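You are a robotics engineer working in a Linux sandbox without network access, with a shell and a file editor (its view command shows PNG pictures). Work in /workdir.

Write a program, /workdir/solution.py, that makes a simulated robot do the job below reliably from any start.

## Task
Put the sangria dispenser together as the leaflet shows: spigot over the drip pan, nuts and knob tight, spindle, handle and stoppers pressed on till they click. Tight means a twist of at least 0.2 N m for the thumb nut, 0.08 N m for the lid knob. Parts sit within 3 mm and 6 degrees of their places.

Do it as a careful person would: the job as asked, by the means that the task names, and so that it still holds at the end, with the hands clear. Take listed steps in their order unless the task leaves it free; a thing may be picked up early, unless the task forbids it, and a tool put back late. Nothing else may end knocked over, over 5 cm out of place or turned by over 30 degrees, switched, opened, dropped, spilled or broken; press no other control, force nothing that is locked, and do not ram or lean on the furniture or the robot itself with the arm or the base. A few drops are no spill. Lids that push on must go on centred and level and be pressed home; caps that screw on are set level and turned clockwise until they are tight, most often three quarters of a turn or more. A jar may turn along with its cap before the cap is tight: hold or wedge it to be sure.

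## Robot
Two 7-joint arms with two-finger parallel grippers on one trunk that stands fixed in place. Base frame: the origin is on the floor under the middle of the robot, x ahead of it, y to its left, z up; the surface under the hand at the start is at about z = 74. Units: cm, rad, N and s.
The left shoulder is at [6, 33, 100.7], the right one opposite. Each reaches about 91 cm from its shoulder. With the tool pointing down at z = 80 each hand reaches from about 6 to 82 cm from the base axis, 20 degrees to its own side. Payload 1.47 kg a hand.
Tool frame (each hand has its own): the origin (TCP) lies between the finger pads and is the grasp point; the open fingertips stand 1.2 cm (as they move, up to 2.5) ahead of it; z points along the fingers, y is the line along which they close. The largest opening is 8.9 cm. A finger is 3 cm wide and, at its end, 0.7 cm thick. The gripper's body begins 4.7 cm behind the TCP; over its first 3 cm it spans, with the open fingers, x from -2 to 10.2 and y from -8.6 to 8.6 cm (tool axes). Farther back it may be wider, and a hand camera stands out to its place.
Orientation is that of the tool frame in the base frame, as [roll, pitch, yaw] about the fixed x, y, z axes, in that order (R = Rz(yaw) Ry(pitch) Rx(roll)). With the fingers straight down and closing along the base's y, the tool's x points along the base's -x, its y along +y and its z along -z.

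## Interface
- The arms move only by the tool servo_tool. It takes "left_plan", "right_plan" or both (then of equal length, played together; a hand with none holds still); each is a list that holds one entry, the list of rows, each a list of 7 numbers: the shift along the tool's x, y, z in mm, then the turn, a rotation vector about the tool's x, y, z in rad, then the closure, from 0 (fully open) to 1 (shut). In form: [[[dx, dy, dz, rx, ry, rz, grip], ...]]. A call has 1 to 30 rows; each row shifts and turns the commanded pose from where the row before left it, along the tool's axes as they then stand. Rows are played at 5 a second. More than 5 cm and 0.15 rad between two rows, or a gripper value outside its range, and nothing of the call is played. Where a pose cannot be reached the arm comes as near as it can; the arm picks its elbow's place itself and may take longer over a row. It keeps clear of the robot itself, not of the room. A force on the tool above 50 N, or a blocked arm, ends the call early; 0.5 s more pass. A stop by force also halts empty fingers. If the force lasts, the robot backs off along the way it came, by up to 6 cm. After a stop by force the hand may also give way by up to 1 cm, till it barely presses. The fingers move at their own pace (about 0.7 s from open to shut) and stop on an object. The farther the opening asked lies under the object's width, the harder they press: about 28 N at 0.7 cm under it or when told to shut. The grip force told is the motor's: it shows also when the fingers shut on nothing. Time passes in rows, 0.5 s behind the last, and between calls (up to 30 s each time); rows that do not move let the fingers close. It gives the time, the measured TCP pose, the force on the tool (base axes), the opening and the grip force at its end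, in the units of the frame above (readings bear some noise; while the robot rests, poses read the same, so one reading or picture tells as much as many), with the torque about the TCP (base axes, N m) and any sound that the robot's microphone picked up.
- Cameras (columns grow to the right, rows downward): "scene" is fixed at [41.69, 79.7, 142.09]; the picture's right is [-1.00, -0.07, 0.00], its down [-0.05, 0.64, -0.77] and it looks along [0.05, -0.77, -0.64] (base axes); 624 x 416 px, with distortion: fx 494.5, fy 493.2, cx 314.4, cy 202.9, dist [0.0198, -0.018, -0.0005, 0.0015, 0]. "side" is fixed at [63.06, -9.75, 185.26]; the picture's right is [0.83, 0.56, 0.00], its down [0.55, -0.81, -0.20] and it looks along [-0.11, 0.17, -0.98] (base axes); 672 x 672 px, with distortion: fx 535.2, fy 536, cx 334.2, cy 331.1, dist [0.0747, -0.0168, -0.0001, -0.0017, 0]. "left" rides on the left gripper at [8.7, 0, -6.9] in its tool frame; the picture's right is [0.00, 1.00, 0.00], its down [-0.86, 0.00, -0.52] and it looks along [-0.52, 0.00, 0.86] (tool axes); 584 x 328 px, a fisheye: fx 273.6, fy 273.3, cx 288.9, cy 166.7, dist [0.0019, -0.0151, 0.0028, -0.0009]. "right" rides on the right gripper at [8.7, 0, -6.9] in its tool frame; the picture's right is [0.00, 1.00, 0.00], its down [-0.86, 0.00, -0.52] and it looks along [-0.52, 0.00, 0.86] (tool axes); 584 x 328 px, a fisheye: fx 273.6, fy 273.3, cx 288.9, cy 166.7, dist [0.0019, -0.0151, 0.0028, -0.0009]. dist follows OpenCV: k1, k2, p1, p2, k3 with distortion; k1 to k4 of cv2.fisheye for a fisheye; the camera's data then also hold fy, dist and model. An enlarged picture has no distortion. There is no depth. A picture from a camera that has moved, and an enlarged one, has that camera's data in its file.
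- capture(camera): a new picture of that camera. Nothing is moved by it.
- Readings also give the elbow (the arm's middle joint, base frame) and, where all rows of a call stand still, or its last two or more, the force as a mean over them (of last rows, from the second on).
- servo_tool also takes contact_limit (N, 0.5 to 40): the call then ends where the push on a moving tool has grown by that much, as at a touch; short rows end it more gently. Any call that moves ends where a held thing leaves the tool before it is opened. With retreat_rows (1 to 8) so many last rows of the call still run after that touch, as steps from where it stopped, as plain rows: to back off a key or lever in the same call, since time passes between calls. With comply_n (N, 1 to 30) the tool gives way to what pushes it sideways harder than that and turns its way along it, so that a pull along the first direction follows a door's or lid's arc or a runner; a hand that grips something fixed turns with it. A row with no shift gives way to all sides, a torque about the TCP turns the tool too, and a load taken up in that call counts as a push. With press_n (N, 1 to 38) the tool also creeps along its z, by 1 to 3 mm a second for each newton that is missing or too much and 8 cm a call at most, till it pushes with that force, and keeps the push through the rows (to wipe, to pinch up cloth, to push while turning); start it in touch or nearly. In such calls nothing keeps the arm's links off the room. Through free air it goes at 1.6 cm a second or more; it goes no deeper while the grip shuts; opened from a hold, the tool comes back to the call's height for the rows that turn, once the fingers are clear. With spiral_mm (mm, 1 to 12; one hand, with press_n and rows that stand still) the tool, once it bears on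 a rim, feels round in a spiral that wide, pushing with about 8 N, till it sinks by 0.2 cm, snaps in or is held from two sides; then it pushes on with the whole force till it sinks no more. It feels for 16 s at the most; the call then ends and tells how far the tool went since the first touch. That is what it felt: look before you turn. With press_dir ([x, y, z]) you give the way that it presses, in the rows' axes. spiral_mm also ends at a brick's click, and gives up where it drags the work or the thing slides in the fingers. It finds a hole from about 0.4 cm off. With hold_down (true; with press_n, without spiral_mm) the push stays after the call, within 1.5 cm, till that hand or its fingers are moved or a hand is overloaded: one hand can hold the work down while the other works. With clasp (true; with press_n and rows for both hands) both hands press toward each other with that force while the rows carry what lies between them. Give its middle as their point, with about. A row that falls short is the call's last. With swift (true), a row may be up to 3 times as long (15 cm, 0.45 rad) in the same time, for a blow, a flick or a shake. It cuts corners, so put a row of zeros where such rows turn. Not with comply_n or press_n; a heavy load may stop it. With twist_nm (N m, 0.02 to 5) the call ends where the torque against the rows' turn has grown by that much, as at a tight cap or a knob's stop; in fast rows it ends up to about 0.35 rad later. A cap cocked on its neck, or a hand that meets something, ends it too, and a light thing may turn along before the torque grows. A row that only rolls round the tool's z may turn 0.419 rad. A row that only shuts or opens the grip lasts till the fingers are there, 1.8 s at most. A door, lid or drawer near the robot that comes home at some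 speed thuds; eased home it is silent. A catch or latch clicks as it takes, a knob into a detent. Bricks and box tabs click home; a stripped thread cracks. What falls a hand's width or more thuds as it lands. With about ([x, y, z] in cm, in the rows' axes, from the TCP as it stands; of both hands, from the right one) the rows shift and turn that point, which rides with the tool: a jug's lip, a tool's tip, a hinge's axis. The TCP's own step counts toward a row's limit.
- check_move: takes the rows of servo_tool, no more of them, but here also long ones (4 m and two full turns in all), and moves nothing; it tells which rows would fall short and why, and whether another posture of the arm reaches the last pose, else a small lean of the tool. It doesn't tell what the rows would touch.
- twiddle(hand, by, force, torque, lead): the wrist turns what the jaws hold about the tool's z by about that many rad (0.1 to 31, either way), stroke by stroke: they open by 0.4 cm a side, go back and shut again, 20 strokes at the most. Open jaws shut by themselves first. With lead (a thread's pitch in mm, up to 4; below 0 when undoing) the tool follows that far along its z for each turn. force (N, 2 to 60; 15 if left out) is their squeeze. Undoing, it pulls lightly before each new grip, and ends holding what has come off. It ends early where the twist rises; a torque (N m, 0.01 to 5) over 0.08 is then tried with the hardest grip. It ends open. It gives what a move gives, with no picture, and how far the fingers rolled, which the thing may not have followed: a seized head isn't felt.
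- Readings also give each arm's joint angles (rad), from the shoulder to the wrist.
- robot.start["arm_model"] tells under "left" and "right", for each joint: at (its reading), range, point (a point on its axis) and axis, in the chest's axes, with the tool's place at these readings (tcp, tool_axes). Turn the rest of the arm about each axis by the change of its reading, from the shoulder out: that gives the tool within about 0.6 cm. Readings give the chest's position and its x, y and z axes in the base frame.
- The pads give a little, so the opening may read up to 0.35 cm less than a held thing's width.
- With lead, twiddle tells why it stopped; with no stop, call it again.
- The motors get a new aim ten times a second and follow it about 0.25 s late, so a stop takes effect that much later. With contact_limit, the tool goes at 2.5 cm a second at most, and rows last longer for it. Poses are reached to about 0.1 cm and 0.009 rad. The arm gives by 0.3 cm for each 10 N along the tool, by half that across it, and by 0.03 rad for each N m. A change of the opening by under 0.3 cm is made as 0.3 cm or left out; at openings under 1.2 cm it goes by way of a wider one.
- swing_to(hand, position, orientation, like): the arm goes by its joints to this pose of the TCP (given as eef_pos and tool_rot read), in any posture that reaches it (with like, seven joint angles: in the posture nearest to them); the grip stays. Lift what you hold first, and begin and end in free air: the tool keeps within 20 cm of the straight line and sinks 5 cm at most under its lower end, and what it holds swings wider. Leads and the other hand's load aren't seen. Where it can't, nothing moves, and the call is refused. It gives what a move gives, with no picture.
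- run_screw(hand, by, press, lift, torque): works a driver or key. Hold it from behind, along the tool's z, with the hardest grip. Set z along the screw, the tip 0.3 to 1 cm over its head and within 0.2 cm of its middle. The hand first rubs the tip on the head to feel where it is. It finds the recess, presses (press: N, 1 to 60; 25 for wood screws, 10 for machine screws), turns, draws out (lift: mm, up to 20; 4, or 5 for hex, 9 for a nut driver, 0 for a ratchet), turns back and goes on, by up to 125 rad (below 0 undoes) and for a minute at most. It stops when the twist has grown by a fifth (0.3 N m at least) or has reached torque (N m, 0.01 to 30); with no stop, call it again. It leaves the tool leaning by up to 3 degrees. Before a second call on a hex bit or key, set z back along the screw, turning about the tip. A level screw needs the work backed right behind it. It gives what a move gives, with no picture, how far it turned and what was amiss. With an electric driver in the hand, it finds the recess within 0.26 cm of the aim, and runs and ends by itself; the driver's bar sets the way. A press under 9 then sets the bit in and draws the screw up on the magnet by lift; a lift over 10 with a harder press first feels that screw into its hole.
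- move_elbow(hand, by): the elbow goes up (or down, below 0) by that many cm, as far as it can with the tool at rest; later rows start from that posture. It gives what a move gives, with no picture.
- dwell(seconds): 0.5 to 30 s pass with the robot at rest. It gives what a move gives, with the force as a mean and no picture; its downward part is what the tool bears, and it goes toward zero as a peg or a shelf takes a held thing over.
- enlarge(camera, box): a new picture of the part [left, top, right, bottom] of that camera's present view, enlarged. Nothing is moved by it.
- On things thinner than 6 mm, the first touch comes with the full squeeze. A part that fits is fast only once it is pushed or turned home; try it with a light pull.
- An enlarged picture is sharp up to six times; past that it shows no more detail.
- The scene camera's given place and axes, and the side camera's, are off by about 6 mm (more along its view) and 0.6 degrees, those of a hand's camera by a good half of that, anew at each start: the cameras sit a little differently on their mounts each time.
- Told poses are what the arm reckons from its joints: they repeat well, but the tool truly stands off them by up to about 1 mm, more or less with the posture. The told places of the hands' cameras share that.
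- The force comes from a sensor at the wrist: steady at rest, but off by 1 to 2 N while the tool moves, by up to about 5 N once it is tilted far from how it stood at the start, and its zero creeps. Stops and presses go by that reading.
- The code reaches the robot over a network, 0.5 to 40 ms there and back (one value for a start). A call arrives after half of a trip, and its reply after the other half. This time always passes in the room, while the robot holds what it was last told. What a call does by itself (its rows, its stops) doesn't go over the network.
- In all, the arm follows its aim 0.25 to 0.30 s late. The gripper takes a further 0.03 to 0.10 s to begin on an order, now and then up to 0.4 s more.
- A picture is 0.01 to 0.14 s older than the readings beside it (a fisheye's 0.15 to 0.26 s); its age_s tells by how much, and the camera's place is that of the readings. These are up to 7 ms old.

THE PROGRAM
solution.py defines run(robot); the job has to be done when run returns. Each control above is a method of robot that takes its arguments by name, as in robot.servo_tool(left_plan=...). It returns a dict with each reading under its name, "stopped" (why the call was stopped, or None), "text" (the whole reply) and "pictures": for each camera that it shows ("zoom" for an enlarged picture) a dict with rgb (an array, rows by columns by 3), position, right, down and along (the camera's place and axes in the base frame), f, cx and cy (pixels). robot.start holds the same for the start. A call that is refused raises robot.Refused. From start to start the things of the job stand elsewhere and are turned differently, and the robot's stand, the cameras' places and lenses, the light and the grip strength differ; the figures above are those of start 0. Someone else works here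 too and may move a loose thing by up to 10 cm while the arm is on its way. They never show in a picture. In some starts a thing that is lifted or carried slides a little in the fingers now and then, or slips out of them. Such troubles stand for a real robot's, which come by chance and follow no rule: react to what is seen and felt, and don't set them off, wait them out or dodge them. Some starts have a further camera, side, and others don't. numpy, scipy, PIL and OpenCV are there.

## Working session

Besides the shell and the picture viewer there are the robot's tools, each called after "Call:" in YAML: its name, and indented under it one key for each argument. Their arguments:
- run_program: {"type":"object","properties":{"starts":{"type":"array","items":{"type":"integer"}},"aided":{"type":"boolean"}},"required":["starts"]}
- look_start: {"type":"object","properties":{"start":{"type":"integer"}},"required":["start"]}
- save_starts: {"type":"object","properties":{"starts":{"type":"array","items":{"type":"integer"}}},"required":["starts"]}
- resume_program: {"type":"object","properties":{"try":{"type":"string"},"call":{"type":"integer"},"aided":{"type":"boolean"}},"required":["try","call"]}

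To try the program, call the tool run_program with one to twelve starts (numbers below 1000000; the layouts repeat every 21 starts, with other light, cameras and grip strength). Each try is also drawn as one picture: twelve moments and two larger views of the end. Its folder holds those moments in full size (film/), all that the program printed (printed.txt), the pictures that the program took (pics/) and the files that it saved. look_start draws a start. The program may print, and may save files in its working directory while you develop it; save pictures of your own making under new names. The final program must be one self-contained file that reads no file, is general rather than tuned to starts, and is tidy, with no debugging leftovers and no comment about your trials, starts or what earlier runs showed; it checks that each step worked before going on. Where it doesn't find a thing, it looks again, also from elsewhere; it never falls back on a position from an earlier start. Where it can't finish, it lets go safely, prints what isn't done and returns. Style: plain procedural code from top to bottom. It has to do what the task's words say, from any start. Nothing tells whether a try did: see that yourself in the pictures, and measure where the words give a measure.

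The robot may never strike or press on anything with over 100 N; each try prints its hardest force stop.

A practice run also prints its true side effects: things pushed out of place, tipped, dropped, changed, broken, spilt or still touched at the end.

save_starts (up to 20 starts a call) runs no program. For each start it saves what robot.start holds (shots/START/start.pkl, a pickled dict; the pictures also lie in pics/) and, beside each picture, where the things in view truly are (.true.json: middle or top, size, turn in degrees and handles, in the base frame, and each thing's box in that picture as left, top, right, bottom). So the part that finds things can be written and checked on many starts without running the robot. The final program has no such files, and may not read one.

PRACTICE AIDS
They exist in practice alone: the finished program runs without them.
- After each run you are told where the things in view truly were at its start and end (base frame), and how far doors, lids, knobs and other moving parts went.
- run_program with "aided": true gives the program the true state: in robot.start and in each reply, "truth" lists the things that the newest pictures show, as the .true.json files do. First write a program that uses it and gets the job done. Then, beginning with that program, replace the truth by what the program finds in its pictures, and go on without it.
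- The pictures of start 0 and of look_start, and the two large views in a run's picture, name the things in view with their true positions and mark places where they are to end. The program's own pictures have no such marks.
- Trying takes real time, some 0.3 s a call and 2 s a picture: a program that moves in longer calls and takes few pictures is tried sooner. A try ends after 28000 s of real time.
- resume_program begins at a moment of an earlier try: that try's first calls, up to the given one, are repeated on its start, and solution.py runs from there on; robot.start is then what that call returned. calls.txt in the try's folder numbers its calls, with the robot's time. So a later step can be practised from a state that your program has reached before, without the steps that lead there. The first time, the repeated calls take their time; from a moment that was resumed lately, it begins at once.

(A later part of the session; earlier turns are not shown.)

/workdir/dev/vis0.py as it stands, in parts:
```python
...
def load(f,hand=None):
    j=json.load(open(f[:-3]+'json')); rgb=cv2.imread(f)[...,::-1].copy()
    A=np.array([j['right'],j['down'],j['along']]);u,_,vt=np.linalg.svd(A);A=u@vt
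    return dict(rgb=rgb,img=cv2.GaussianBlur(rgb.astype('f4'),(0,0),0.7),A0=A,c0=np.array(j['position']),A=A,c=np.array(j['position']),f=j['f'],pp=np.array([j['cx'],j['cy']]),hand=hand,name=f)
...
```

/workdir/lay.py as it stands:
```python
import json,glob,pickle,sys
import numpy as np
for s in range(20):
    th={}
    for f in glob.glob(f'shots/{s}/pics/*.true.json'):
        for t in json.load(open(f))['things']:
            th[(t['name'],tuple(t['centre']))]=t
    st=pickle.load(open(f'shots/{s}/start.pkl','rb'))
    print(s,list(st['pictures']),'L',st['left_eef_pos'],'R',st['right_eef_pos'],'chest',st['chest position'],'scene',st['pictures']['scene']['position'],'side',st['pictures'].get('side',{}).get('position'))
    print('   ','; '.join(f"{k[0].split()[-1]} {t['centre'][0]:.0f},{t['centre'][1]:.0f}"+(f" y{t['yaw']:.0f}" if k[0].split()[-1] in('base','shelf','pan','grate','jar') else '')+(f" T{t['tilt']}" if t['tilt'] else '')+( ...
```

View /workdir/start0/pics/000_side.png

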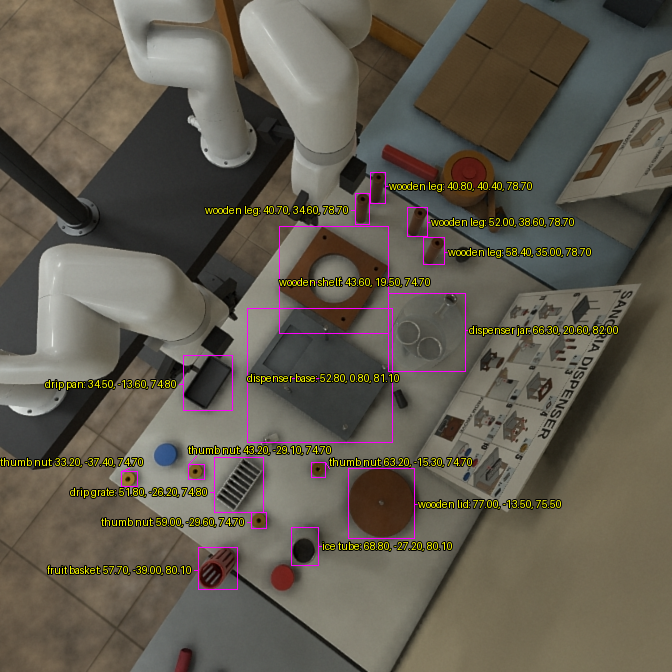

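```bash
cd /workdir && cat dev/c1.py && python3 lay.py | cut -c1-260 | head -60; ls runs; ls runs/011_start0 | head -20
```

```text
from vis0 import *
np.set_printoptions(precision=3,suppress=True,linewidth=200)
fs=sorted(glob.glob('runs/006_start0/pics/*zoom.png'))
V=[load(f,0 if i<8 else 1) for i,f in enumerate(fs)]
# base frame: origin plate centre, +x toward recess
def base(d,eye):
    h,rx0,rx1,ry,ax,bx,ay,top,rr,L,Wd=d
    parts=rect(-L,L,-Wd,Wd,h,30)+rect(rx0,rx1,-ry,ry,h,20)
    w=[np.full(30,float(not s)) for s in(eye[1]<-Wd,eye[0]>L,eye[1]>Wd,eye[0]<-L)]+[np.ones(80)]
    for cx in(ax,bx):
        for cy in(ay,-ay):
            parts+=flanks(rr,top-0.9,rr,top-0.1,eye,(cx,cy),4)+[circle(rr,top,(cx,cy),12)];w+=[np.ones(20)]
    return (*join(parts),np.concatenate(w))
def model(x,v):
    mount(v,x[4+6*v['hand']:10+6*v['hand']])
    R=rz(x[2]);t=np.array([x[0],x[1],x[3]])
    X,T,w=base(x[16:] if len(x)>16 else D,R.T@(v['c']-t))
    return X@R.T+t,T@R.T,w
D=np.array([1.5,5,10.9,5.1,2.9,-10.4,6.6,14.3,0.4,12.25,8.5])
if __name__=='__main__':
    x=np.r_[52.8,0.8,np.pi,74,np.zeros(12),D]
    pr=np.r_[1,1,1,1e-3,[.4,.4,.4,.01,.01,.01]*2,np.ones(11)]
    x=fit(V,model,x,(14,12,10,8,6,5,4,3,2,2,2),pr,True)
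    print(x[:4],x[4:10],x[10:16],x[16:],sep='\n')
    np.save('tmp/cal0.npy',x)
    for v in V:
        def m2(y,v):
            z=x.copy();z[:4]=y;return model(z,v)
        print(v['hand'],fit([v],m2,x[:4],(3,2,2))-x[:4])
    ims=[draw(v,model(x,v)[0],model(x,v)[2],1.3) for v in (V[1],V[10])]
    cv2.imwrite('tmp/a.png',np.hstack(ims))
0 ['scene', 'right', 'left', 'side'] L [41.09, 21.28, 109.2] R [38.55, -7.05, 105.77] chest [0.01, -0.01, 100.7] scene [ 41.69  79.7  142.09] side [ 63.06  -9.75 185.26]
    base 53,1 y-90 z[74.0, 88.3]; jar 66,21 y176; grate 52,-26 y89; pan 34,-14 y-87; basket 58,-39; tube 69,-27; nut 33,-37; nut 43,-29; nut 59,-30; nut 63,-15; leg 41,35; leg 41,40; leg 52,39; leg 58,35; lid 77,-14; shelf 44,20 y-89
1 ['scene', 'right', 'left', 'side'] L [46.55, 41.87, 98.67] R [39.04, -3.16, 106.41] chest [0.0, -0.01, 100.71] scene [ 24.48 -67.53 143.23] side [  8.6    4.48 212.91]
    base 59,6 y-87 z[74.0, 88.3]; jar 71,30 y-89; grate 56,-11 y-150; pan 44,-12 y-98; basket 83,-25; tube 50,-26; nut 39,-30; nut 42,5; nut 71,-19; nut 73,-13; leg 37,15; leg 48,45; leg 64,43; leg 75,43; lid 89,-11; shelf 49,31 y-7
2 ['scene', 'right', 'left', 'side'] L [45.22, 32.08, 104.14] R [37.66, -10.82, 107.34] chest [-0.01, -0.02, 100.7] scene [   9.2  -129.73  197.11] side [ 36.95  -8.25 188.04]
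    base 63,-4 y-90 z[74.0, 88.3]; jar 76,20 y-71; grate 80,1 y77; pan 46,-17 y88; basket 54,-35; tube 55,-19; nut 44,-35; nut 45,-25; nut 65,-22; nut 76,-20; leg 42,28; leg 55,34; leg 56,28; leg 72,32; lid 90,-27; shelf 54,16 y-89
3 ['scene', 'right', 'left', 'side'] L [40.97, 29.18, 105.96] R [50.59, -5.65, 103.25] chest [-0.0, -0.02, 100.7] scene [ 79.37  70.86 150.96] side [ 16.95  42.72 212.73]
    base 48,6 y92 z[74.0, 88.3]; jar 63,26 y92; grate 45,-19 y117; pan 35,-19 y-108; basket 66,-25; tube 72,-18; nut 32,6; nut 36,-29; nut 43,-8; nut 54,-21; leg 32,25; leg 43,41; leg 60,44; leg 73,43; lid 73,-6; shelf 44,27 y-90
4 ['scene', 'right', 'left', 'side'] L [43.61, 15.35, 107.13] R [42.34, -18.73, 101.03] chest [-0.0, -0.0, 100.69] scene [ 69.96  50.89 165.66] side [ 19.55 -19.94 216.09]
    base 53,-5 y-89 z[74.0, 88.3]; jar 69,15 y-6; grate 35,-5 y-80; pan 62,-25 y-21; basket 42,-38; tube 78,-36; nut 37,-24; nut 39,-30; nut 43,-22; nut 50,-24; leg 36,34; leg 41,31; leg 49,32; leg 62,31; lid 78,-23; shelf 46,15 y-92
5 ['scene', 'right', 'left', 'side'] L [44.27, 13.54, 99.06] R [41.34, -20.81, 101.86] chest [-0.01, -0.02, 100.69] scene [ 78.22  67.76 145.89] side [ 30.51   6.92 188.36]
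    base 52,-13 y-85 z[74.0, 88.3]; jar 67,6 y-91; grate 47,-31 y-88; pan 36,-36 y-166; basket 58,-30; tube 58,-45; nut 38,-26; nut 41,-47; nut 47,-44; nut 72,-37; leg 34,25; leg 34,-8; leg 56,24; leg 62,21; lid 83,-32; shelf 46,12 y176
6 ['scene', 'right', 'left', 'side'] L [37.46, 27.15, 109.24] R [44.49, -12.76, 104.64] chest [0.01, -0.01, 100.69] scene [ 85.48  60.66 152.75] side [ 21.31  -1.47 215.79]
    base 56,2 y-89 z[74.0, 88.3]; jar 69,22 y90; grate 50,-16 y-82; pan 41,-14 y-99; basket 86,-26; tube 56,-29; nut 45,-33; nut 45,-27; nut 56,-10; nut 65,-23; leg 38,9; leg 46,36; leg 54,38; leg 73,34; lid 78,-14; shelf 46,21 y-90
7 ['scene', 'right', 'left', 'side'] L [39.29, 24.52, 109.23] R [44.79, -11.64, 100.43] chest [0.01, 0.01, 100.7] scene [ 11.35  72.87 138.91] side [ 35.18 -12.94 184.82]
    base 58,1 y-90 z[74.0, 88.3]; jar 68,25 y91; grate 50,-20 y-97; pan 41,-16 y54; basket 65,-26; tube 63,-33; nut 40,3; nut 40,-7; nut 55,-30; nut 63,-19; leg 39,35; leg 45,38; leg 53,36; leg 72,38; lid 85,-18; shelf 48,22 y-90
8 ['scene', 'right', 'left', 'side'] L [43.52, 15.7, 102.42] R [43.08, -16.74, 102.85] chest [-0.01, -0.0, 100.69] scene [ 78.72  59.16 157.34] side [ 26.18  16.76 179.99]
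    base 55,-3 y-92 z[74.0, 88.3]; jar 67,16 y-82; grate 52,-24 y-83; pan 38,-21 y24; basket 63,-20; tube 67,-31; nut 31,-43; nut 36,-31; nut 42,-34; nut 65,-42; leg 34,30; leg 35,-2; leg 54,33; leg 73,29; lid 83,-20; shelf 45,17 y-85
9 ['scene', 'right', 'left', 'side'] L [40.26, 38.16, 107.11] R [45.05, -10.49, 99.23] chest [-0.01, 0.0, 100.71] scene [ -1.44  68.45 141.25] side [ 30.75   8.91 184.6 ]
    base 52,5 y-89 z[74.0, 88.3]; jar 64,24 y-89; grate 51,-12 y51; pan 34,-13 y-86; basket 75,-31; tube 75,-23; nut 35,14; nut 43,-12; nut 43,-28; nut 45,-21; leg 32,38; leg 36,43; leg 37,38; leg 64,37; lid 80,-11; shelf 45,26 y-90
10 ['scene', 'right', 'left', 'side'] L [37.38, 11.67, 106.77] R [60.43, -26.44, 98.71] chest [0.01, -0.0, 100.7] scene [ 64.24  72.58 141.55] side [ 21.86 -21.63 182.13]
    base 35,-6 y-79 z[74.0, 88.3]; jar 56,13 y-82; grate 46,-29 y-139; pan 25,-24 y-133; basket 54,-39; tube 38,-39; nut 24,-38; nut 28,-33; nut 34,-22; nut 35,-28; leg 56,26; leg 58,32; leg 62,30; leg 65,25; lid 64,-19; shelf 33,17 y-91
11 ['scene', 'right', 'left', 'side'] L [43.58, 15.58, 104.67] R [41.82, -19.74, 108.02] chest [-0.0, 0.01, 100.72] scene [ 80.11  39.36 162.08] side [ 34.91 -14.33 179.95]
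    base 52,-13 y-85 z[74.0, 88.3]; jar 63,6 y-99; grate 49,-27 y-3; pan 38,-32 y-81; basket 59,-52; tube 74,-25; nut 34,-41; nut 36,-17; nut 48,-41; nut 54,-38; leg 35,-8; leg 51,23; leg 63,24; leg 67,19; lid 82,-37; shelf 44,7 y-90
12 ['scene', 'right', 'left', 'side'] L [43.25, 35.5, 105.63] R [46.13, -3.83, 99.75] chest [0.02, -0.02, 100.71] scene [ 64.37  82.72 144.41] side [ 2.8940e+01 -1.1000e-01  1.8441e+02]
    base 52,6 y-91 z[74.0, 88.3]; jar 64,23 y-87; grate 48,-15 y-60; pan 37,-12 y-96; basket 70,-11; tube 70,-1; nut 32,-21; nut 35,5; nut 40,-23; nut 59,-17; leg 34,13; leg 38,39; leg 45,41; leg 52,40; lid 86,-5; shelf 44,27 y-90
13 ['scene', 'right', 'left', 'side'] L [58.64, 20.78, 98.66] R [42.45, -18.51, 102.79] chest [0.0, 0.0, 100.68] scene [ 32.23 -84.95 140.8 ] side [ 23.98 -26.76 219.69]
    base 64,-3 y-96 z[74.0, 88.3]; jar 76,20 y149; grate 59,-20 y-99; pan 45,-9 y89; basket 87,-20; tube 67,-23; nut 50,-32; nut 57,-37; nut 66,-39; nut 79,-18; leg 43,31; leg 43,10; leg 57,33; leg 76,35; lid 86,-35; shelf 55,21 y-91
14 ['scene', 'right', 'left', 'side'] L [41.7, 20.03, 102.38] R [41.23, -21.04, 104.71] chest [0.01, 0.01, 100.69] scene [ 59.25  61.9  155.42] side [ 17.37 -41.79 211.49]
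    base 56,-8 y-92 z[74.0, 88.3]; jar 70,10 y-90; grate 53,-31 y95; pan 41,-26 y177; basket 62,-46; tube 74,-33; nut 46,-42; nut 62,-22; nut 68,-22; nut 74,-22; leg 48,29; leg 62,28; leg 64,20; leg 73,20; lid 87,-26; shelf 49,14 y-94
15 ['scene', 'right', 'left', 'side'] L [44.0, 14.35, 100.84] R [41.58, -20.28, 106.0] chest [-0.0, -0.0, 100.7] scene [ -7.09  71.38 227.79] side [ 31.14 -45.   180.16]
    base 55,-17 y-84 z[74.0, 88.3]; jar 66,4 y-87; grate 48,-35 y-9; pan 36,-38 y138; basket 68,-47; tube 73,-14; nut 34,-27; nut 39,-50; nut 61,-36; nut 62,-44; leg 42,22; leg 48,25; leg 57,21; leg 64,19; lid 79,-29; shelf 46,4 y-85
16 ['scene', 'right', 'left', 'side'] L [39.59, 24.02, 109.08] R [44.41, -13.23, 100.17] chest [0.02, -0.01, 100.69] scene [ 23.38 -68.33 156.37] side [ 19.46 -39.58 213.32]
    base 60,-4 y-82 z[74.0, 88.3]; jar 72,16 y-93; grate 55,-24 y-79; pan 45,-25 y-178; basket 78,-29; tube 89,-29; nut 38,-34; nut 48,-40; nut 64,-26; nut 70,-23; leg 41,32; leg 41,1; leg 61,32; leg 73,27; lid 88,-16; shelf 49,17 y-94
17 ['scene', 'right', 'left', 'side'] L [41.58, 20.34, 101.44] R [37.78, -10.37, 107.84] chest [-0.0, 0.02, 100.69] scene [  17.67 -103.6   167.71] side [ 37.71   9.51 187.16]
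    base 54,1 y91 z[74.0, 88.3]; jar 72,21 y-89; grate 81,-38 y-119; pan 43,-14 y-89; basket 64,-35; tube 74,-28; nut 47,-37; nut 47,-31; nut 52,-13; nut 57,-15; leg 37,12; leg 70,37; leg 70,6; leg 71,31; lid 76,-16; shelf 48,26 y-100
18 ['scene', 'right', 'left', 'side'] L [41.91, 19.59, 106.42] R [52.17, -30.32, 100.23] chest [-0.0, -0.0, 100.69] scene [ 39.5   71.88 142.66] side [ 79.9   10.54 183.41]
    base 60,-4 y-93 z[74.0, 88.3]; jar 70,19 y-99; grate 54,-18 y178; pan 42,-22 y-71; basket 73,-34; tube 76,-25; nut 40,-12; nut 52,-33; nut 54,-40; nut 59,-31; leg 38,34; leg 51,35; leg 65,34; leg 77,8; lid 88,-19; shelf 48,21 y-103
19 ['scene', 'right', 'left', 'side'] L [39.87, 23.52, 108.27] R [44.97, -10.91, 100.11] chest [-0.01, 0.01, 100.69] scene [ 24.41 -65.42 193.9 ] side [ 74.83 -27.94 178.16]
    base 58,1 y-90 z[74.0, 88.3]; jar 71,25 y-89; grate 52,-20 y-101; pan 41,-16 y-152; basket 77,-28; tube 62,-22; nut 39,-29; nut 39,0; nut 46,-34; nut 61,-36; leg 38,40; leg 43,34; leg 52,40; leg 64,37; lid 80,-15; shelf 48,19 y-91
002_start0
003_start0
004_start0
005_start0
006_start0
007_start0
008_start0
009_start0
010_start0
011_start0
calls.txt
film
film.png
pics
printed.txt
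solution.py
```

```bash
cd /workdir && cat dev/e1.py; tail -30 runs/011_start0/printed.txt | cut -c1-250; grep -n "" runs/011_start0/calls.txt | sed -n '265,450p' | cut -c1-90 | awk 'NR%6==0'
```

```text
def press(robot,h,tag,depth,limit=30,st=0.2):
    for i in range(int(depth/st)):
        r=push(robot,h,[0,0,-st],step=st);rep(h,tag,r)
        if S[h+'_wrist_force'][2]>limit or extra(r):break
def take(robot,h,X,R,w,deep,z=100):
    P=np.array(X,float)-deep*UP-R[:,2]*tipz(w)
    grip(robot,h,w+1.6,1);transit(robot,h,P+4*UP,R,z);fine(robot,h,P+4*UP,R);r=go(robot,h,P,R,step=1,contact_limit=5);r=grip(robot,h,0);rep(h,'took',r)
    return R.T@(np.array(X)-P)
def run(robot):
    t0=time.time()
    resume(robot)
    SP=np.array([46.13,0.85,90.3]);C=np.array([56.58,0.8,101.9])
    h='left';R=down(1.57,-0.45);P=C+[2.5,5.4,1.2]-R[:,2]*2.43;grip(robot,h,0,1)
    go(robot,h,P+[0,0,3],R);fine(robot,h,P,R);r=push(robot,h,[0,0,-2],step=.2,contact_limit=3);rep(h,'rim',r)
    r=keep(robot.servo_tool(left_plan=[[[0,0,0,0,0,0,1]]*8],press_n=14,press_dir=list(R.T@-UP),hold_down=True));rep(h,'hold',r);scene(robot,C-5*UP,12)
    h='right';r=push(robot,h,[0,0,-2.5],step=.2,contact_limit=2);rep(h,'touch',r)
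    press(robot,h,'press',2.4);rep('left','holder');scene(robot,SP,5)
    r=push(robot,h,[0,0,3]);rep(h,'off',r);scene(robot,SP,5)
    push(robot,'left',[0,0,4]);go(robot,'left',[35,40,110],down(1.57,-0.2))
    go(robot,h,[38,-15,105],down(-0.5))
    for name,X,side in(('tube',[68.72,-27.18,86.2],1),('basket',[57.66,-39.04,86.2],-1)):
        pt=-0.35 if side>0 else -0.1
        o=take(robot,h,X,down(-2.2,pt),4.4,1.3)
        R=down(-1.57,pt);P=C+[0,2.75*side,13]-R@o
        push(robot,h,[0,0,6],step=2);go(robot,h,[48,-20,P[2]],R);go(robot,h,P,R);fine(robot,h,P,R)
        r=push(robot,h,[0,0,-12],step=2);rep(h,'lower',r);fine(robot,h,P-12*UP,R);scene(robot,C-7*UP,10)
        r=push(robot,h,[0,0,-4.5],contact_limit=4);rep(h,'seat',r);print('top z',(pose(h)[0]+R@o)[2])
        grip(robot,h,5.1);push(robot,h,[0,0,7],step=1)
    for name,X,side in(('blue',[36.40,-29.64,76],1),('red',[68.64,-35.24,76],-1)):
        pt=-0.35 if side>0 else -0.1
        go(robot,h,[45,-20,108],R)
        o=take(robot,h,X,down(-2.2,pt),4.4,0.8)
        R=down(-1.57,pt);P=C+[0,2.75*side,3]-R@o
        push(robot,h,[0,0,6],step=2);go(robot,h,[48,-20,P[2]+1],R);go(robot,h,P,R);fine(robot,h,P,R);scene(robot,C+2*UP,5);zoom(robot,h,C+[0,2.75*side,2],5)
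        r=push(robot,h,[0,0,-5],contact_limit=3);rep(h,'seat',r);print('top z',(pose(h)[0]+R@o)[2])
        press(robot,h,'press',1.6)
        grip(robot,h,5.1);push(robot,h,[0,0,6],step=1);scene(robot,C-UP,6)
    go(robot,h,[45,-20,108],R)
    o=take(robot,h,[76.87,-13.37,77],down(-2.7,-0.3),0.8,0.6)
    r=push(robot,h,[0,0,5],step=1);settle(robot);rep(h,'lid up',r);R=down(-2.7,-0.3);P=np.array([45,-28,77])-R@o
    go(robot,h,P+7*UP,R);view(robot,'left',np.array([45,-28,83.]),50,-1.3,0.7,0.1) and zoom(robot,'left',[45,-28,83.],8)
    r=push(robot,h,[0,0,-8],contact_limit=4);rep(h,'lid down',r);print('top z',(pose(h)[0]+R@o)[2]);grip(robot,h,3);push(robot,h,[0,0,8],step=2);zoom(robot,h,[45,-28,76],8)
    print('real',time.time()-t0)
lower p [56.61, -2.15, 104.03] F [0.1, 0.7, -0.6] T [-0.12, 0.01, 0.01] w 4.41 t 620.0 |  []
seat p [56.56, -2.16, 100.39] F [-0.1, 0.8, -0.1] T [-0.09, 0.05, 0.01] w 4.41 t 627.8 | CONTACT []
top z 99.35755532801664
took p [35.98, -30.34, 77.33] F [0.4, 0.7, -1.6] T [-0.06, 0.01, 0.01] w 4.32 t 646.5 |  []
seat p [56.62, 2.77, 102.08] F [-0.1, 1.0, -0.8] T [-0.1, 0.02, 0.02] w 4.32 t 660.1 | CONTACT []
top z 100.67796411357213
press p [56.63, 2.77, 102.06] F [-0.2, 0.9, 1.2] T [-0.06, 0.06, 0.02] w 4.32 t 661.1 |  []
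press p [56.6, 2.77, 102.05] F [0.4, 1.0, 3.4] T [-0.05, 0.08, 0.02] w 4.32 t 662.1 |  []
press p [56.65, 2.78, 102.05] F [-0.4, 0.6, 4.7] T [-0.04, 0.12, 0.02] w 4.32 t 663.0 |  []
press p [56.63, 2.78, 102.04] F [-0.4, 0.5, 6.9] T [-0.05, 0.12, 0.02] w 4.32 t 664.0 |  []
press p [56.69, 2.81, 102.03] F [-0.6, -0.1, 9.1] T [-0.01, 0.17, 0.02] w 4.32 t 665.0 |  []
press p [56.78, 2.82, 102.03] F [-0.7, -0.3, 10.8] T [-0.02, 0.14, 0.02] w 4.32 t 666.0 |  []
press p [56.77, 2.82, 102.02] F [-0.3, -0.2, 12.9] T [-0.02, 0.14, 0.03] w 4.32 t 667.0 |  []
press p [56.79, 2.83, 102.01] F [-0.3, -0.3, 13.4] T [0.02, 0.13, 0.03] w 4.32 t 667.9 |  []
took p [68.53, -35.44, 77.52] F [0.0, 0.6, -0.5] T [-0.11, 0.01, -0.01] w 4.29 t 688.4 |  []
seat p [56.57, -2.22, 102.29] F [0.4, 0.3, 0.1] T [-0.1, 0.02, 0.02] w 4.29 t 701.7 | CONTACT []
top z 100.75755532801665
press p [56.61, -2.27, 102.26] F [0.7, -0.2, 2.3] T [-0.13, 0.05, 0.02] w 4.29 t 702.7 |  []
press p [56.62, -2.27, 102.25] F [0.4, -0.4, 4.7] T [-0.16, 0.04, 0.01] w 4.29 t 703.7 |  []
press p [56.62, -2.23, 102.24] F [0.3, -1.0, 7.3] T [-0.16, 0.08, 0.01] w 4.29 t 704.7 |  []
press p [56.61, -2.21, 102.22] F [0.0, -1.1, 9.5] T [-0.19, 0.09, 0.01] w 4.29 t 705.6 |  []
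press p [56.62, -2.23, 102.22] F [-0.2, -0.8, 10.9] T [-0.16, 0.1, 0.0] w 4.29 t 706.6 |  []
press p [56.64, -2.23, 102.21] F [-0.5, -0.9, 13.2] T [-0.13, 0.13, 0.01] w 4.29 t 707.6 |  []
press p [56.69, -2.24, 102.2] F [-1.0, -1.1, 15.4] T [-0.11, 0.12, 0.01] w 4.29 t 708.6 |  []
press p [56.7, -2.23, 102.18] F [-0.9, -1.3, 17.5] T [-0.11, 0.1, 0.01] w 4.29 t 709.5 |  []
took p [76.14, -13.63, 78.74] F [0.5, 0.5, -1.0] T [-0.05, 0.01, 0.01] w 0.75 t 730.7 |  []
lid up p [76.23, -13.69, 83.73] F [0.3, 0.4, -2.6] T [-0.07, 0.02, -0.02] w 0.75 t 733.5 |  []
lid down p [44.31, -28.36, 79.63] F [0.7, 0.0, -1.6] T [-0.06, -0.02, 0.01] w 0.75 t 746.8 | CONTACT []
top z 77.86341601635797
real 314.51893877983093
270:270 521.9 s servo_tool
276:276 531.8 s dwell
282:282 540.8 s servo_tool
288:288 545.7 s enlarge
294:294 555.4 s servo_tool
300:300 563.5 s servo_tool
306:306 572.2 s servo_tool
312:312 578.9 s dwell
318:318 585.0 s servo_tool
324:324 592.4 s servo_tool
330:330 600.2 s dwell
336:336 607.5 s servo_tool
342:342 616.4 s servo_tool
348:348 622.9 s dwell
354:354 629.0 s servo_tool
360:360 638.2 s dwell
366:366 644.8 s servo_tool
372:372 653.8 s servo_tool
378:378 657.5 s enlarge
384:384 665.0 s servo_tool
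390:390 671.8 s enlarge
396:396 680.8 s servo_tool
402:402 688.4 s servo_tool
408:408 696.4 s dwell
414:414 701.7 s servo_tool
420:420 707.6 s servo_tool
426:426 715.2 s servo_tool
432:432 724.7 s dwell
438:438 732.3 s servo_tool
444:444 746.8 s servo_tool
```

View /workdir/runs/011_start0/film.png

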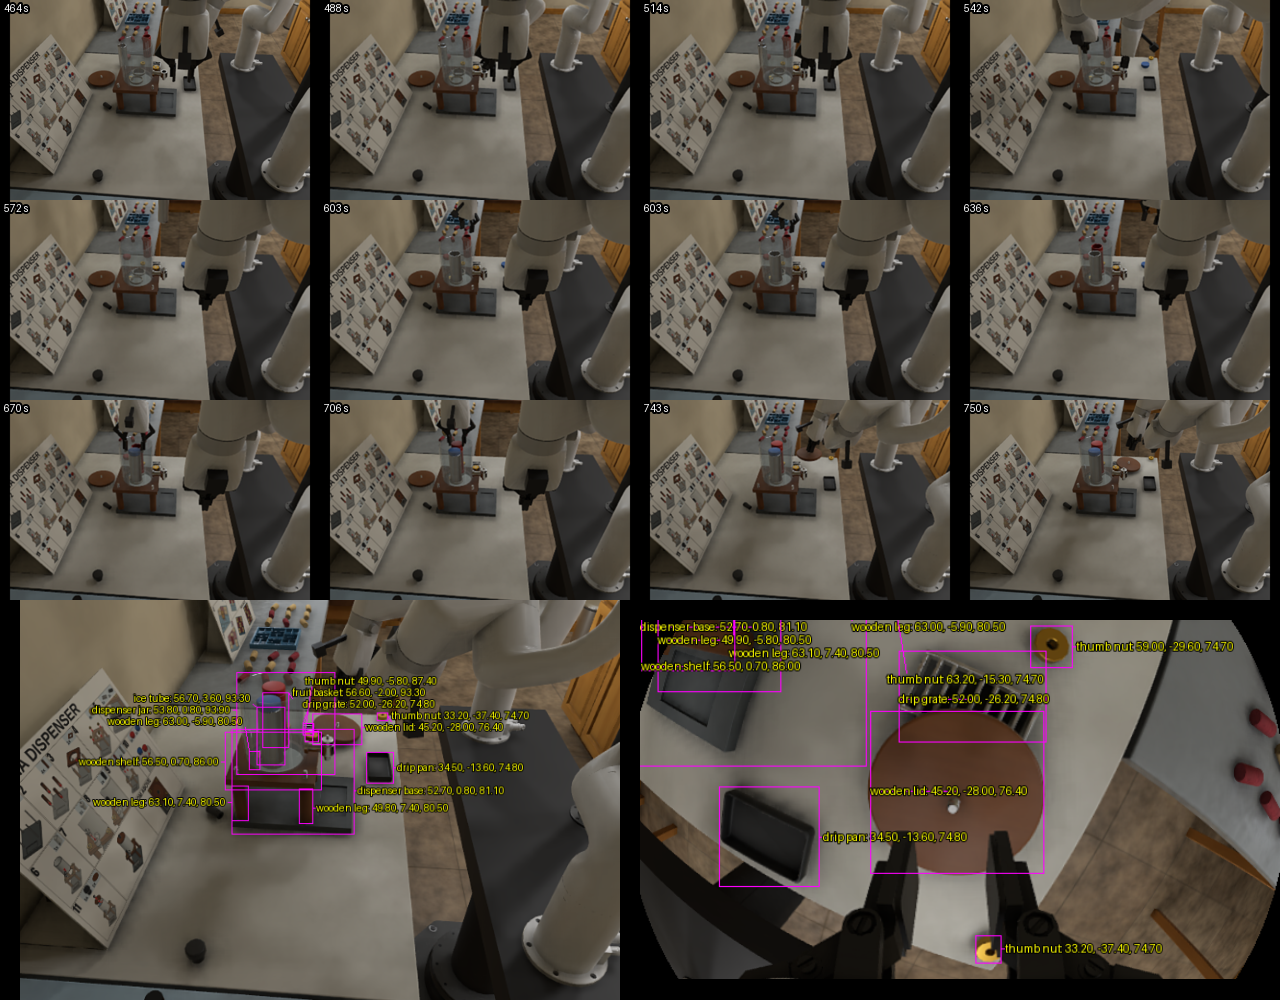

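```bash
cd /workdir && mkdir -p src && cat > src/a_head.py <<'EOF'
"""Assembles the sangria dispenser in the order of its leaflet.

Lengths are in cm and poses are 4 x 4 matrices in the base frame. The parts are found by fitting
their edges to the hand cameras' pictures, and every move is planned against a model of the table.
"""
import cv2
import numpy as np
from scipy import ndimage
from scipy.spatial.transform import Rotation

HANDS = ("left", "right")
TABLE = 74.0
UP = np.array([0.0, 0.0, 1.0])
OPEN = 8.87

state = {}


# ---------------------------------------------------------------- poses

def unit(v):
    return v / np.maximum(np.linalg.norm(v, axis=-1, keepdims=True), 1e-9)


def frame(position=(0, 0, 0), turn=(0, 0, 0)):
    """The pose at a position, turned by a rotation vector."""
    pose = np.eye(4)
    pose[:3, :3] = cv2.Rodrigues(np.array(turn, float))[0]
    pose[:3, 3] = position
    return pose


def spin(angle):
    return frame(turn=(0, 0, angle))


def shifted(pose, by):
    pose = np.array(pose)
    pose[..., :3, 3] += by
    return pose


def inverse(pose):
    return np.linalg.inv(pose)


def apply(pose, points):
    return np.asarray(points, float) @ np.swapaxes(pose[..., :3, :3], -1, -2) + (
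        pose[..., None, :3, 3] if np.ndim(points) > 1 else pose[..., :3, 3])


def rotvec(pose):
    return Rotation.from_matrix(pose[..., :3, :3]).as_rotvec()


def wrap(angle):
    return (angle + np.pi) % (2 * np.pi) - np.pi


def pointing(heading, lean):
    """A tool that points down, its camera toward the heading, the fingers leaning that way."""
    return spin(heading) @ frame(turn=(0, -lean, 0)) @ np.diag([1.0, -1.0, -1.0, 1.0])
EOF
cat > src/b_kin.py <<'EOF'


# ---------------------------------------------------------------- the arms

def read_arms(start):
    """Keeps each arm's joints as twists in the base frame."""
    chest = frame(start["chest position"])
    chest[:3, :3] = np.array(start["chest axes"]).T
    for hand in HANDS:
        model = start["arm_model"][hand]
        axes = unit(np.array(model["axis"]) @ chest[:3, :3].T)
        points = apply(chest, model["point"])
        twists = np.zeros((7, 4, 4))
        twists[:, :3, :3] = np.cross(np.eye(3), axes[:, None])
        twists[:, :3, 3] = np.cross(points, axes)
        tool = frame(model["tcp"])
        tool[:3, :3] = Rotation.from_matrix(np.array(model["tool_axes"]).T).as_matrix()
        state[hand] = dict(at=np.array(model["at"]), range=np.array(model["range"]), axes=axes, points=points,
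                           twists=twists, tool=chest @ tool, grip=0.0, held=None, mount=np.zeros(6))


def links(hand, joints):
    """How each link has moved from the model's posture, and the tool's pose."""
    arm = state[hand]
    turn = (np.asarray(joints) - arm["at"])[..., None, None]
    moved = np.eye(4) + np.sin(turn) * arm["twists"] + (1 - np.cos(turn)) * (arm["twists"] @ arm["twists"])
    for i in range(1, 7):
        moved[..., i, :, :] = moved[..., i - 1, :, :] @ moved[..., i, :, :]
    return moved, moved[..., 6, :, :] @ arm["tool"]


def solve(hand, poses, seed=None):
    """Elbow-up joint angles for many tool poses, and each posture's room to its limits (rad)."""
    arm = state[hand]
    poses = np.reshape(poses, (-1, 4, 4))
    joints = np.tile([0.0, 0.2, 0.0, 1.7, 0.0, 1.2, 0.0] if seed is None else np.zeros(7), (len(poses), 1))
    if seed is None:
        aim = poses[:, :3, 3] - 20 * poses[:, :3, 2] - arm["points"][0]
        joints[:, 0] = np.arctan2(aim[:, 1], aim[:, 0]) * np.sign(arm["axes"][0, 2])
        moved, tool = links(hand, joints)
        roll = np.swapaxes(tool[:, :3, :3], 1, 2) @ poses[:, :3, :3]
        joints[:, 6] = np.arctan2(roll[:, 1, 0] - roll[:, 0, 1], roll[:, 0, 0] + roll[:, 1, 1]) * roll_sign(hand)
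    else:
        joints += seed
    free = np.array([1, 1, 0, 1, 1, 1, 1])
    busy = np.arange(len(poses))
    for _ in range(25):
        moved, tool = links(hand, joints[busy])
        miss = np.hstack([(poses[busy, :3, 3] - tool[:, :3, 3]) / 30,
                          rotvec(poses[busy] @ np.swapaxes(tool * [1, 1, 1, 0], 1, 2))])
        off = np.abs(miss).max(1) > 1e-3
        busy, moved, tool, miss = busy[off], moved[off], tool[off], miss[off]
        if not len(busy):
            break
        axes = np.einsum("njab,jb->nja", moved[..., :3, :3], arm["axes"])
        points = np.einsum("njab,jb->nja", moved[..., :3, :3], arm["points"]) + moved[..., :3, 3]
        slope = np.concatenate([np.cross(axes, tool[:, None, :3, 3] - points) / 30, axes], 2) * free[:, None]
        step = (slope @ np.linalg.solve(np.swapaxes(slope, 1, 2) @ slope + 1e-3 * np.eye(6), miss[..., None]))[..., 0]
        joints[busy] += step / np.maximum(1, np.abs(step).max(1, keepdims=True) / 0.5)
        joints[:, 3] = np.minimum(joints[:, 3], STRETCHED)
    if seed is None:
        joints[:, 6] = wrap(joints[:, 6])
    room = np.minimum(joints - arm["range"][:, 0], arm["range"][:, 1] - joints).min(1)
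    room = np.minimum(room, np.minimum(STRETCHED - joints[:, 3], joints[:, 5]))
    room[busy] = -1
    return joints, room


def roll_sign(hand):
    return np.sign(state[hand]["axes"][6] @ state[hand]["tool"][:3, 2])
EOF
cat > tmp/t1.py <<'EOF'
import pickle,time
exec(open('src/a_head.py').read());STRETCHED=2.7;exec(open('src/b_kin.py').read())
np.set_printoptions(precision=3,suppress=True,linewidth=200)
st=pickle.load(open('shots/0/start.pkl','rb'));read_arms(st)
for h in HANDS:
    print(links(h,st[h+'_joint angles'])[1], st[h+'_eef_pos'])
    for q4 in np.arange(2.4,3.1,0.05):
        m,t=links(h,[0,0,0,q4,0,0,0]);print(round(q4,2),round(np.linalg.norm(apply(m[4],state[h]['points'][4])-state[h]['points'][0]),2),end='; ')
    print()
    m,t=links(h,np.zeros(7));print(np.array([apply(m[i],state[h]['points'][i]) for i in range(7)]),np.array([m[i,:3,:3]@state[h]['axes'][i] for i in range(7)]),t,roll_sign(h))
    P=np.array([shifted(pointing(a,l),[x,0,80]) for x in(40,55,65,70,80) for a in np.arange(24)*np.pi/12 for l in np.arange(-4,5)*0.2])
    t0=time.time();q,r=solve(h,P);print(len(P),time.time()-t0,(r>0.1).reshape(5,-1).mean(1))
    print(solve(h,[shifted(pointing(0,l),[x,22*(1 if h=='left' else -1),118]) for x,l in((46,0.1),(55,0.6))]))
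EOF
python3 tmp/t1.py
```

```text
[[ -1.      0.001  -0.001  41.055]
 [  0.001   1.      0.001  21.259]
 [  0.001   0.001  -1.    109.197]
 [  0.      0.      0.      1.   ]] [41.09, 21.28, 109.2]
2.4 35.34; 2.45 33.99; 2.5 32.61; 2.55 31.22; 2.6 29.81; 2.65 28.39; 2.7 26.95; 2.75 25.5; 2.8 24.03; 2.85 22.56; 2.9 21.08; 2.95 19.59; 3.0 18.1; 3.05 16.62; 3.1 15.14; 
[[  6.01   32.99  100.7  ]
 [  6.01   32.99  100.7  ]
 [  6.007  32.99  130.006]
 [ 11.26   32.994 129.999]
 [  3.506  32.994 164.248]
 [  3.506  32.994 164.248]
 [ -4.09   32.992 173.951]] [[ 0.  0. -1.]
 [-0.  1.  0.]
 [ 0. -0. -1.]
 [ 0.  1. -0.]
 [-0. -0. -1.]
 [-0.  1.  0.]
 [-0.  0. -1.]] [[ -1.     -0.      0.     -4.086]
 [  0.     -1.     -0.     32.998]
 [  0.     -0.      1.    188.931]
 [  0.      0.      0.      1.   ]] -1.0
1080 0.07115387916564941 [0.898 0.833 0.653 0.514 0.125]
(array([[ 0.285, -0.233,  0.   ,  1.696, -0.028,  1.583,  0.283],
       [ 0.278, -0.329,  0.   ,  2.002, -0.2  ,  0.897,  0.357]]), array([1.004, 0.698]))
[[ -1.      0.      0.002  38.592]
 [  0.      1.      0.001  -7.05 ]
 [ -0.002   0.001  -1.    105.837]
 [  0.      0.      0.      1.   ]] [38.55, -7.05, 105.77]
2.4 35.34; 2.45 33.99; 2.5 32.61; 2.55 31.22; 2.6 29.81; 2.65 28.38; 2.7 26.94; 2.75 25.49; 2.8 24.03; 2.85 22.55; 2.9 21.07; 2.95 19.59; 3.0 18.1; 3.05 16.61; 3.1 15.13; 
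[[  6.01  -33.01  100.7  ]
 [  6.01  -33.01  100.7  ]
 [  6.005 -33.013 130.003]
 [ 11.258 -33.015 130.005]
 [  3.51  -33.008 164.262]
 [  3.51  -33.008 164.262]
 [ -4.092 -33.009 173.954]] [[ 0.  0.  1.]
 [ 0.  1.  0.]
 [-0.  0.  1.]
 [ 0.  1.  0.]
 [-0. -0.  1.]
 [ 0.  1.  0.]
 [-0. -0.  1.]] [[ -1.     -0.     -0.     -4.101]
 [  0.     -1.     -0.    -33.01 ]
 [ -0.     -0.      1.    188.934]
 [  0.      0.      0.      1.   ]] 1.0
1080 0.06297159194946289 [0.898 0.833 0.653 0.514 0.125]
(array([[ 0.286, -0.234,  0.   ,  1.697, -0.028,  1.583,  0.284],
       [ 0.279, -0.33 ,  0.   ,  2.003, -0.2  ,  0.897,  0.358]]), array([1.003, 0.697]))
```

```bash
cd /workdir && sed -i 's/joints\[:, 3\] = np.minimum(joints\[:, 3\], STRETCHED)/joints[:, 3] = np.maximum(joints[:, 3], STRETCHED)/; s/np.minimum(STRETCHED - joints\[:, 3\], joints\[:, 5\])/np.minimum(joints[:, 3] - STRETCHED, joints[:, 5])/' src/b_kin.py && sed -i 's/^OPEN = 8.87/OPEN = 8.87\nSTRETCHED = 0.5  # the elbow joint, where the arm is all but straight/' src/a_head.py && cat > dev/e2.py <<'EOF'

import time,json
CAM=frame((8.72,0,-6.91));CAM[:3,:3]=Rotation.from_matrix(np.array([[0,1,0],[-.856,0,-.517],[-.517,0,.856]]).T).as_matrix()
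S={}
def swing(robot,h,T):
    q,room=solve(h,T);q=q[0]
    if room[0]<0.05: print('no ik',h);return False
    q0=np.array(S[h+'_joint angles']);t0=S['clock'];w=time.time()
    try:
        r=robot.swing_to(hand=h,position=T[:3,3].tolist(),orientation=Rotation.from_matrix(T[:3,:3]).as_euler('xyz').tolist(),like=q.tolist())
    except robot.Refused as e:
        print('refused',h,e);return False
    S.update(r);p0=np.array(S[h+'_eef_pos'])
    print('swing',h,'dq',np.round(q-q0,2),'dt %.1f'%(S['clock']-t0),'real %.1f'%(time.time()-w),'qerr',np.round(np.abs(np.array(S[h+'_joint angles'])-q).max(),3),'perr',np.round(p0-T[:3,3],2),r['stopped'],end=' ')
    S.update(robot.dwell(seconds=0.5));print('settle',np.round(np.array(S[h+'_eef_pos'])-p0,2))
    return True
def run(robot):
    t0=time.time();S.update(robot.start);read_arms(robot.start)
    side={'left':1,'right':-1}
    for x,l in((46,0.1),(55,0.6)):
        for h in HANDS:
            swing(robot,h,shifted(pointing(0,l),[x,22*side[h],118]))
            for box in([55,0,305,250],[275,0,525,250]):
                r=robot.enlarge(camera=h,box=box)
    base=[t for t in robot.start['truth'] if 'base' in t['name']][0] if isinstance(robot.start['truth'],list) else None
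    B=np.array([*base['middle'][:2],77.]) if 'middle' in base else np.array([*base['top'][:2],77.])
    for h in HANDS: swing(robot,h,shifted(pointing(0,0.1),[34,42*side[h],112]))
    for h in HANDS:
        for hd,l in((2.7,-0.1),(1.5,0.15),(0.2,0.55),(-1.3,0.3)):
            T=pointing(hd*side[h],l);a=(T@CAM@frame(turn=(0.17,0,0)))[:3,2]
            T=shifted(T,B-36*a-(T@CAM)[:3,3])
            if swing(robot,h,T): robot.enlarge(camera=h,box=[179,10,399,230])
        swing(robot,h,shifted(pointing(0,0.1),[34,42*side[h],112]))
    print('clock',S['clock'],'real',time.time()-t0,'began',t0%10000)
EOF
python3 -c "
import json;d=json.load(open('shots/3/pics/000_side.true.json'));print(type(d), d[:2] if isinstance(d,list) else list(d.items())[:2])"
cat src/a_head.py src/b_kin.py dev/e2.py > solution.py
```

```text
<class 'dict'> [('time_s', 0.0), ('things', [{'name': 'dispenser base', 'centre': [48.4, 5.6, 81.1], 'size': [17.0, 24.5, 14.3], 'yaw': 92.0, 'tilt': 0, 'foot_top_z': [74.0, 88.3], 'box': [294, 273, 457, 433]}, {'name': 'wooden leg', 'centre': [31.6, 25.2, 78.7], 'size': [2.5, 2.6, 9.5], 'yaw': 50.0, 'tilt': 0, 'foot_top_z': [74.0, 83.5], 'box': [350, 480, 367, 506]}, {'name': 'wooden leg', 'centre': [72.7, 42.8, 78.7], 'size': [2.5, 2.6, 9.5], 'yaw': 79.0, 'tilt': 0, 'foot_top_z': [74.0, 83.5], 'box': [99, 370, 129, 401]}, {'name': 'wooden leg', 'centre': [42.7, 41.4, 78.7], 'size': [2.5, 2.6, 9.5], 'yaw': 138.0, 'tilt': 0, 'foot_top_z': [74.0, 83.5], 'box': [225, 500, 248, 525]}, {'name': 'wooden leg', 'centre': [60.3, 44.2, 78.7], 'size': [2.5, 2.6, 9.5], 'yaw': -85.0, 'tilt': 0, 'foot_top_z': [74.0, 83.5], 'box': [139, 430, 167, 458]}, {'name': 'wooden shelf', 'centre': [43.5, 26.8, 74.7], 'size': [17.0, 17.0, 1.4], 'yaw': -90.0, 'tilt': 0, 'foot_top_z': [74.0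, 75.4], 'box': [257, 409, 373, 526]}, {'name': 'drip pan', 'centre': [34.9, -19.2, 74.8], 'size': [10.0, 5.6, 1.6], 'yaw': -108.0, 'tilt': 0, 'foot_top_z': [74.0, 75.6], 'box': [493, 290, 557, 338]}, {'name': 'drip grate', 'centre': [45.4, -18.7, 74.8], 'size': [9.2, 4.8, 1.6], 'yaw': 117.0, 'tilt': 0, 'foot_top_z': [74.0, 75.6], 'box': [460, 252, 501, 304]}, {'name': 'dispenser jar', 'centre': [63.2, 26.5, 82.0], 'size': [12.4, 18.1, 16.0], 'yaw': 92.0, 'tilt': 0, 'foot_top_z': [74.0, 90.0], 'box': [188, 316, 260, 407]}, {'name': 'ice tube', 'centre': [72.3, -18.4, 80.1], 'size': [4.4, 4.4, 12.2], 'yaw': -78.0, 'tilt': 0, 'foot_top_z': [74.0, 86.2], 'box': [365, 140, 392, 195]}, {'name': 'fruit basket', 'centre': [65.9, -24.9, 80.1], 'size': [4.4, 4.4, 12.2], 'yaw': -177.0, 'tilt': 0, 'foot_top_z': [74.0, 86.2]}, {'name': 'wooden lid', 'centre': [73.2, -6.2, 75.5], 'size': [12.8, 12.8, 3.0], 'yaw': -75.0, 'tilt': 0, 'foot_top_z': [74.0, 77.0], 'box': [293, 187, 361, 250]}, {'name': 'thumb nut', 'centre': [32.5, 5.8, 74.7], 'size': [2.7, 2.7, 1.4], 'yaw': 109.0, 'tilt': 0, 'foot_top_z': [74.0, 75.4], 'box': [427, 407, 444, 424]}, {'name': 'thumb nut', 'centre': [36.5, -28.6, 74.7], 'size': [2.7, 2.7, 1.4], 'yaw': 136.0, 'tilt': 0, 'foot_top_z': [74.0, 75.4], 'box': [545, 267, 562, 283]}, {'name': 'thumb nut', 'centre': [54.2, -21.0, 74.7], 'size': [2.7, 2.7, 1.4], 'yaw': -117.0, 'tilt': 0, 'foot_top_z': [74.0, 75.4], 'box': [446, 230, 461, 245]}, {'name': 'thumb nut', 'centre': [43.0, -8.5, 74.7], 'size': [2.7, 2.7, 1.4], 'yaw': -38.0, 'tilt': 0, 'foot_top_z': [74.0, 75.4], 'box': [443, 312, 459, 329]}])]
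```

```bash
cd /workdir && python3 - <<'EOF'
s=open('dev/e2.py').read()
a=s.index("    base=[t");b=s.index("    for h in HANDS: swing(robot,h,shifted(pointing(0,0.1),[34")
s=s[:a]+"""    tr=robot.start['truth'];tr=tr['things'] if isinstance(tr,dict) else tr
    B=np.array([*[t for t in tr if 'base' in t['name']][0]['centre'][:2],77.])
"""+s[b:]
open('dev/e2.py','w').write(s)
EOF
cat src/a_head.py src/b_kin.py dev/e2.py > solution.py
```

```text
(no output)
```

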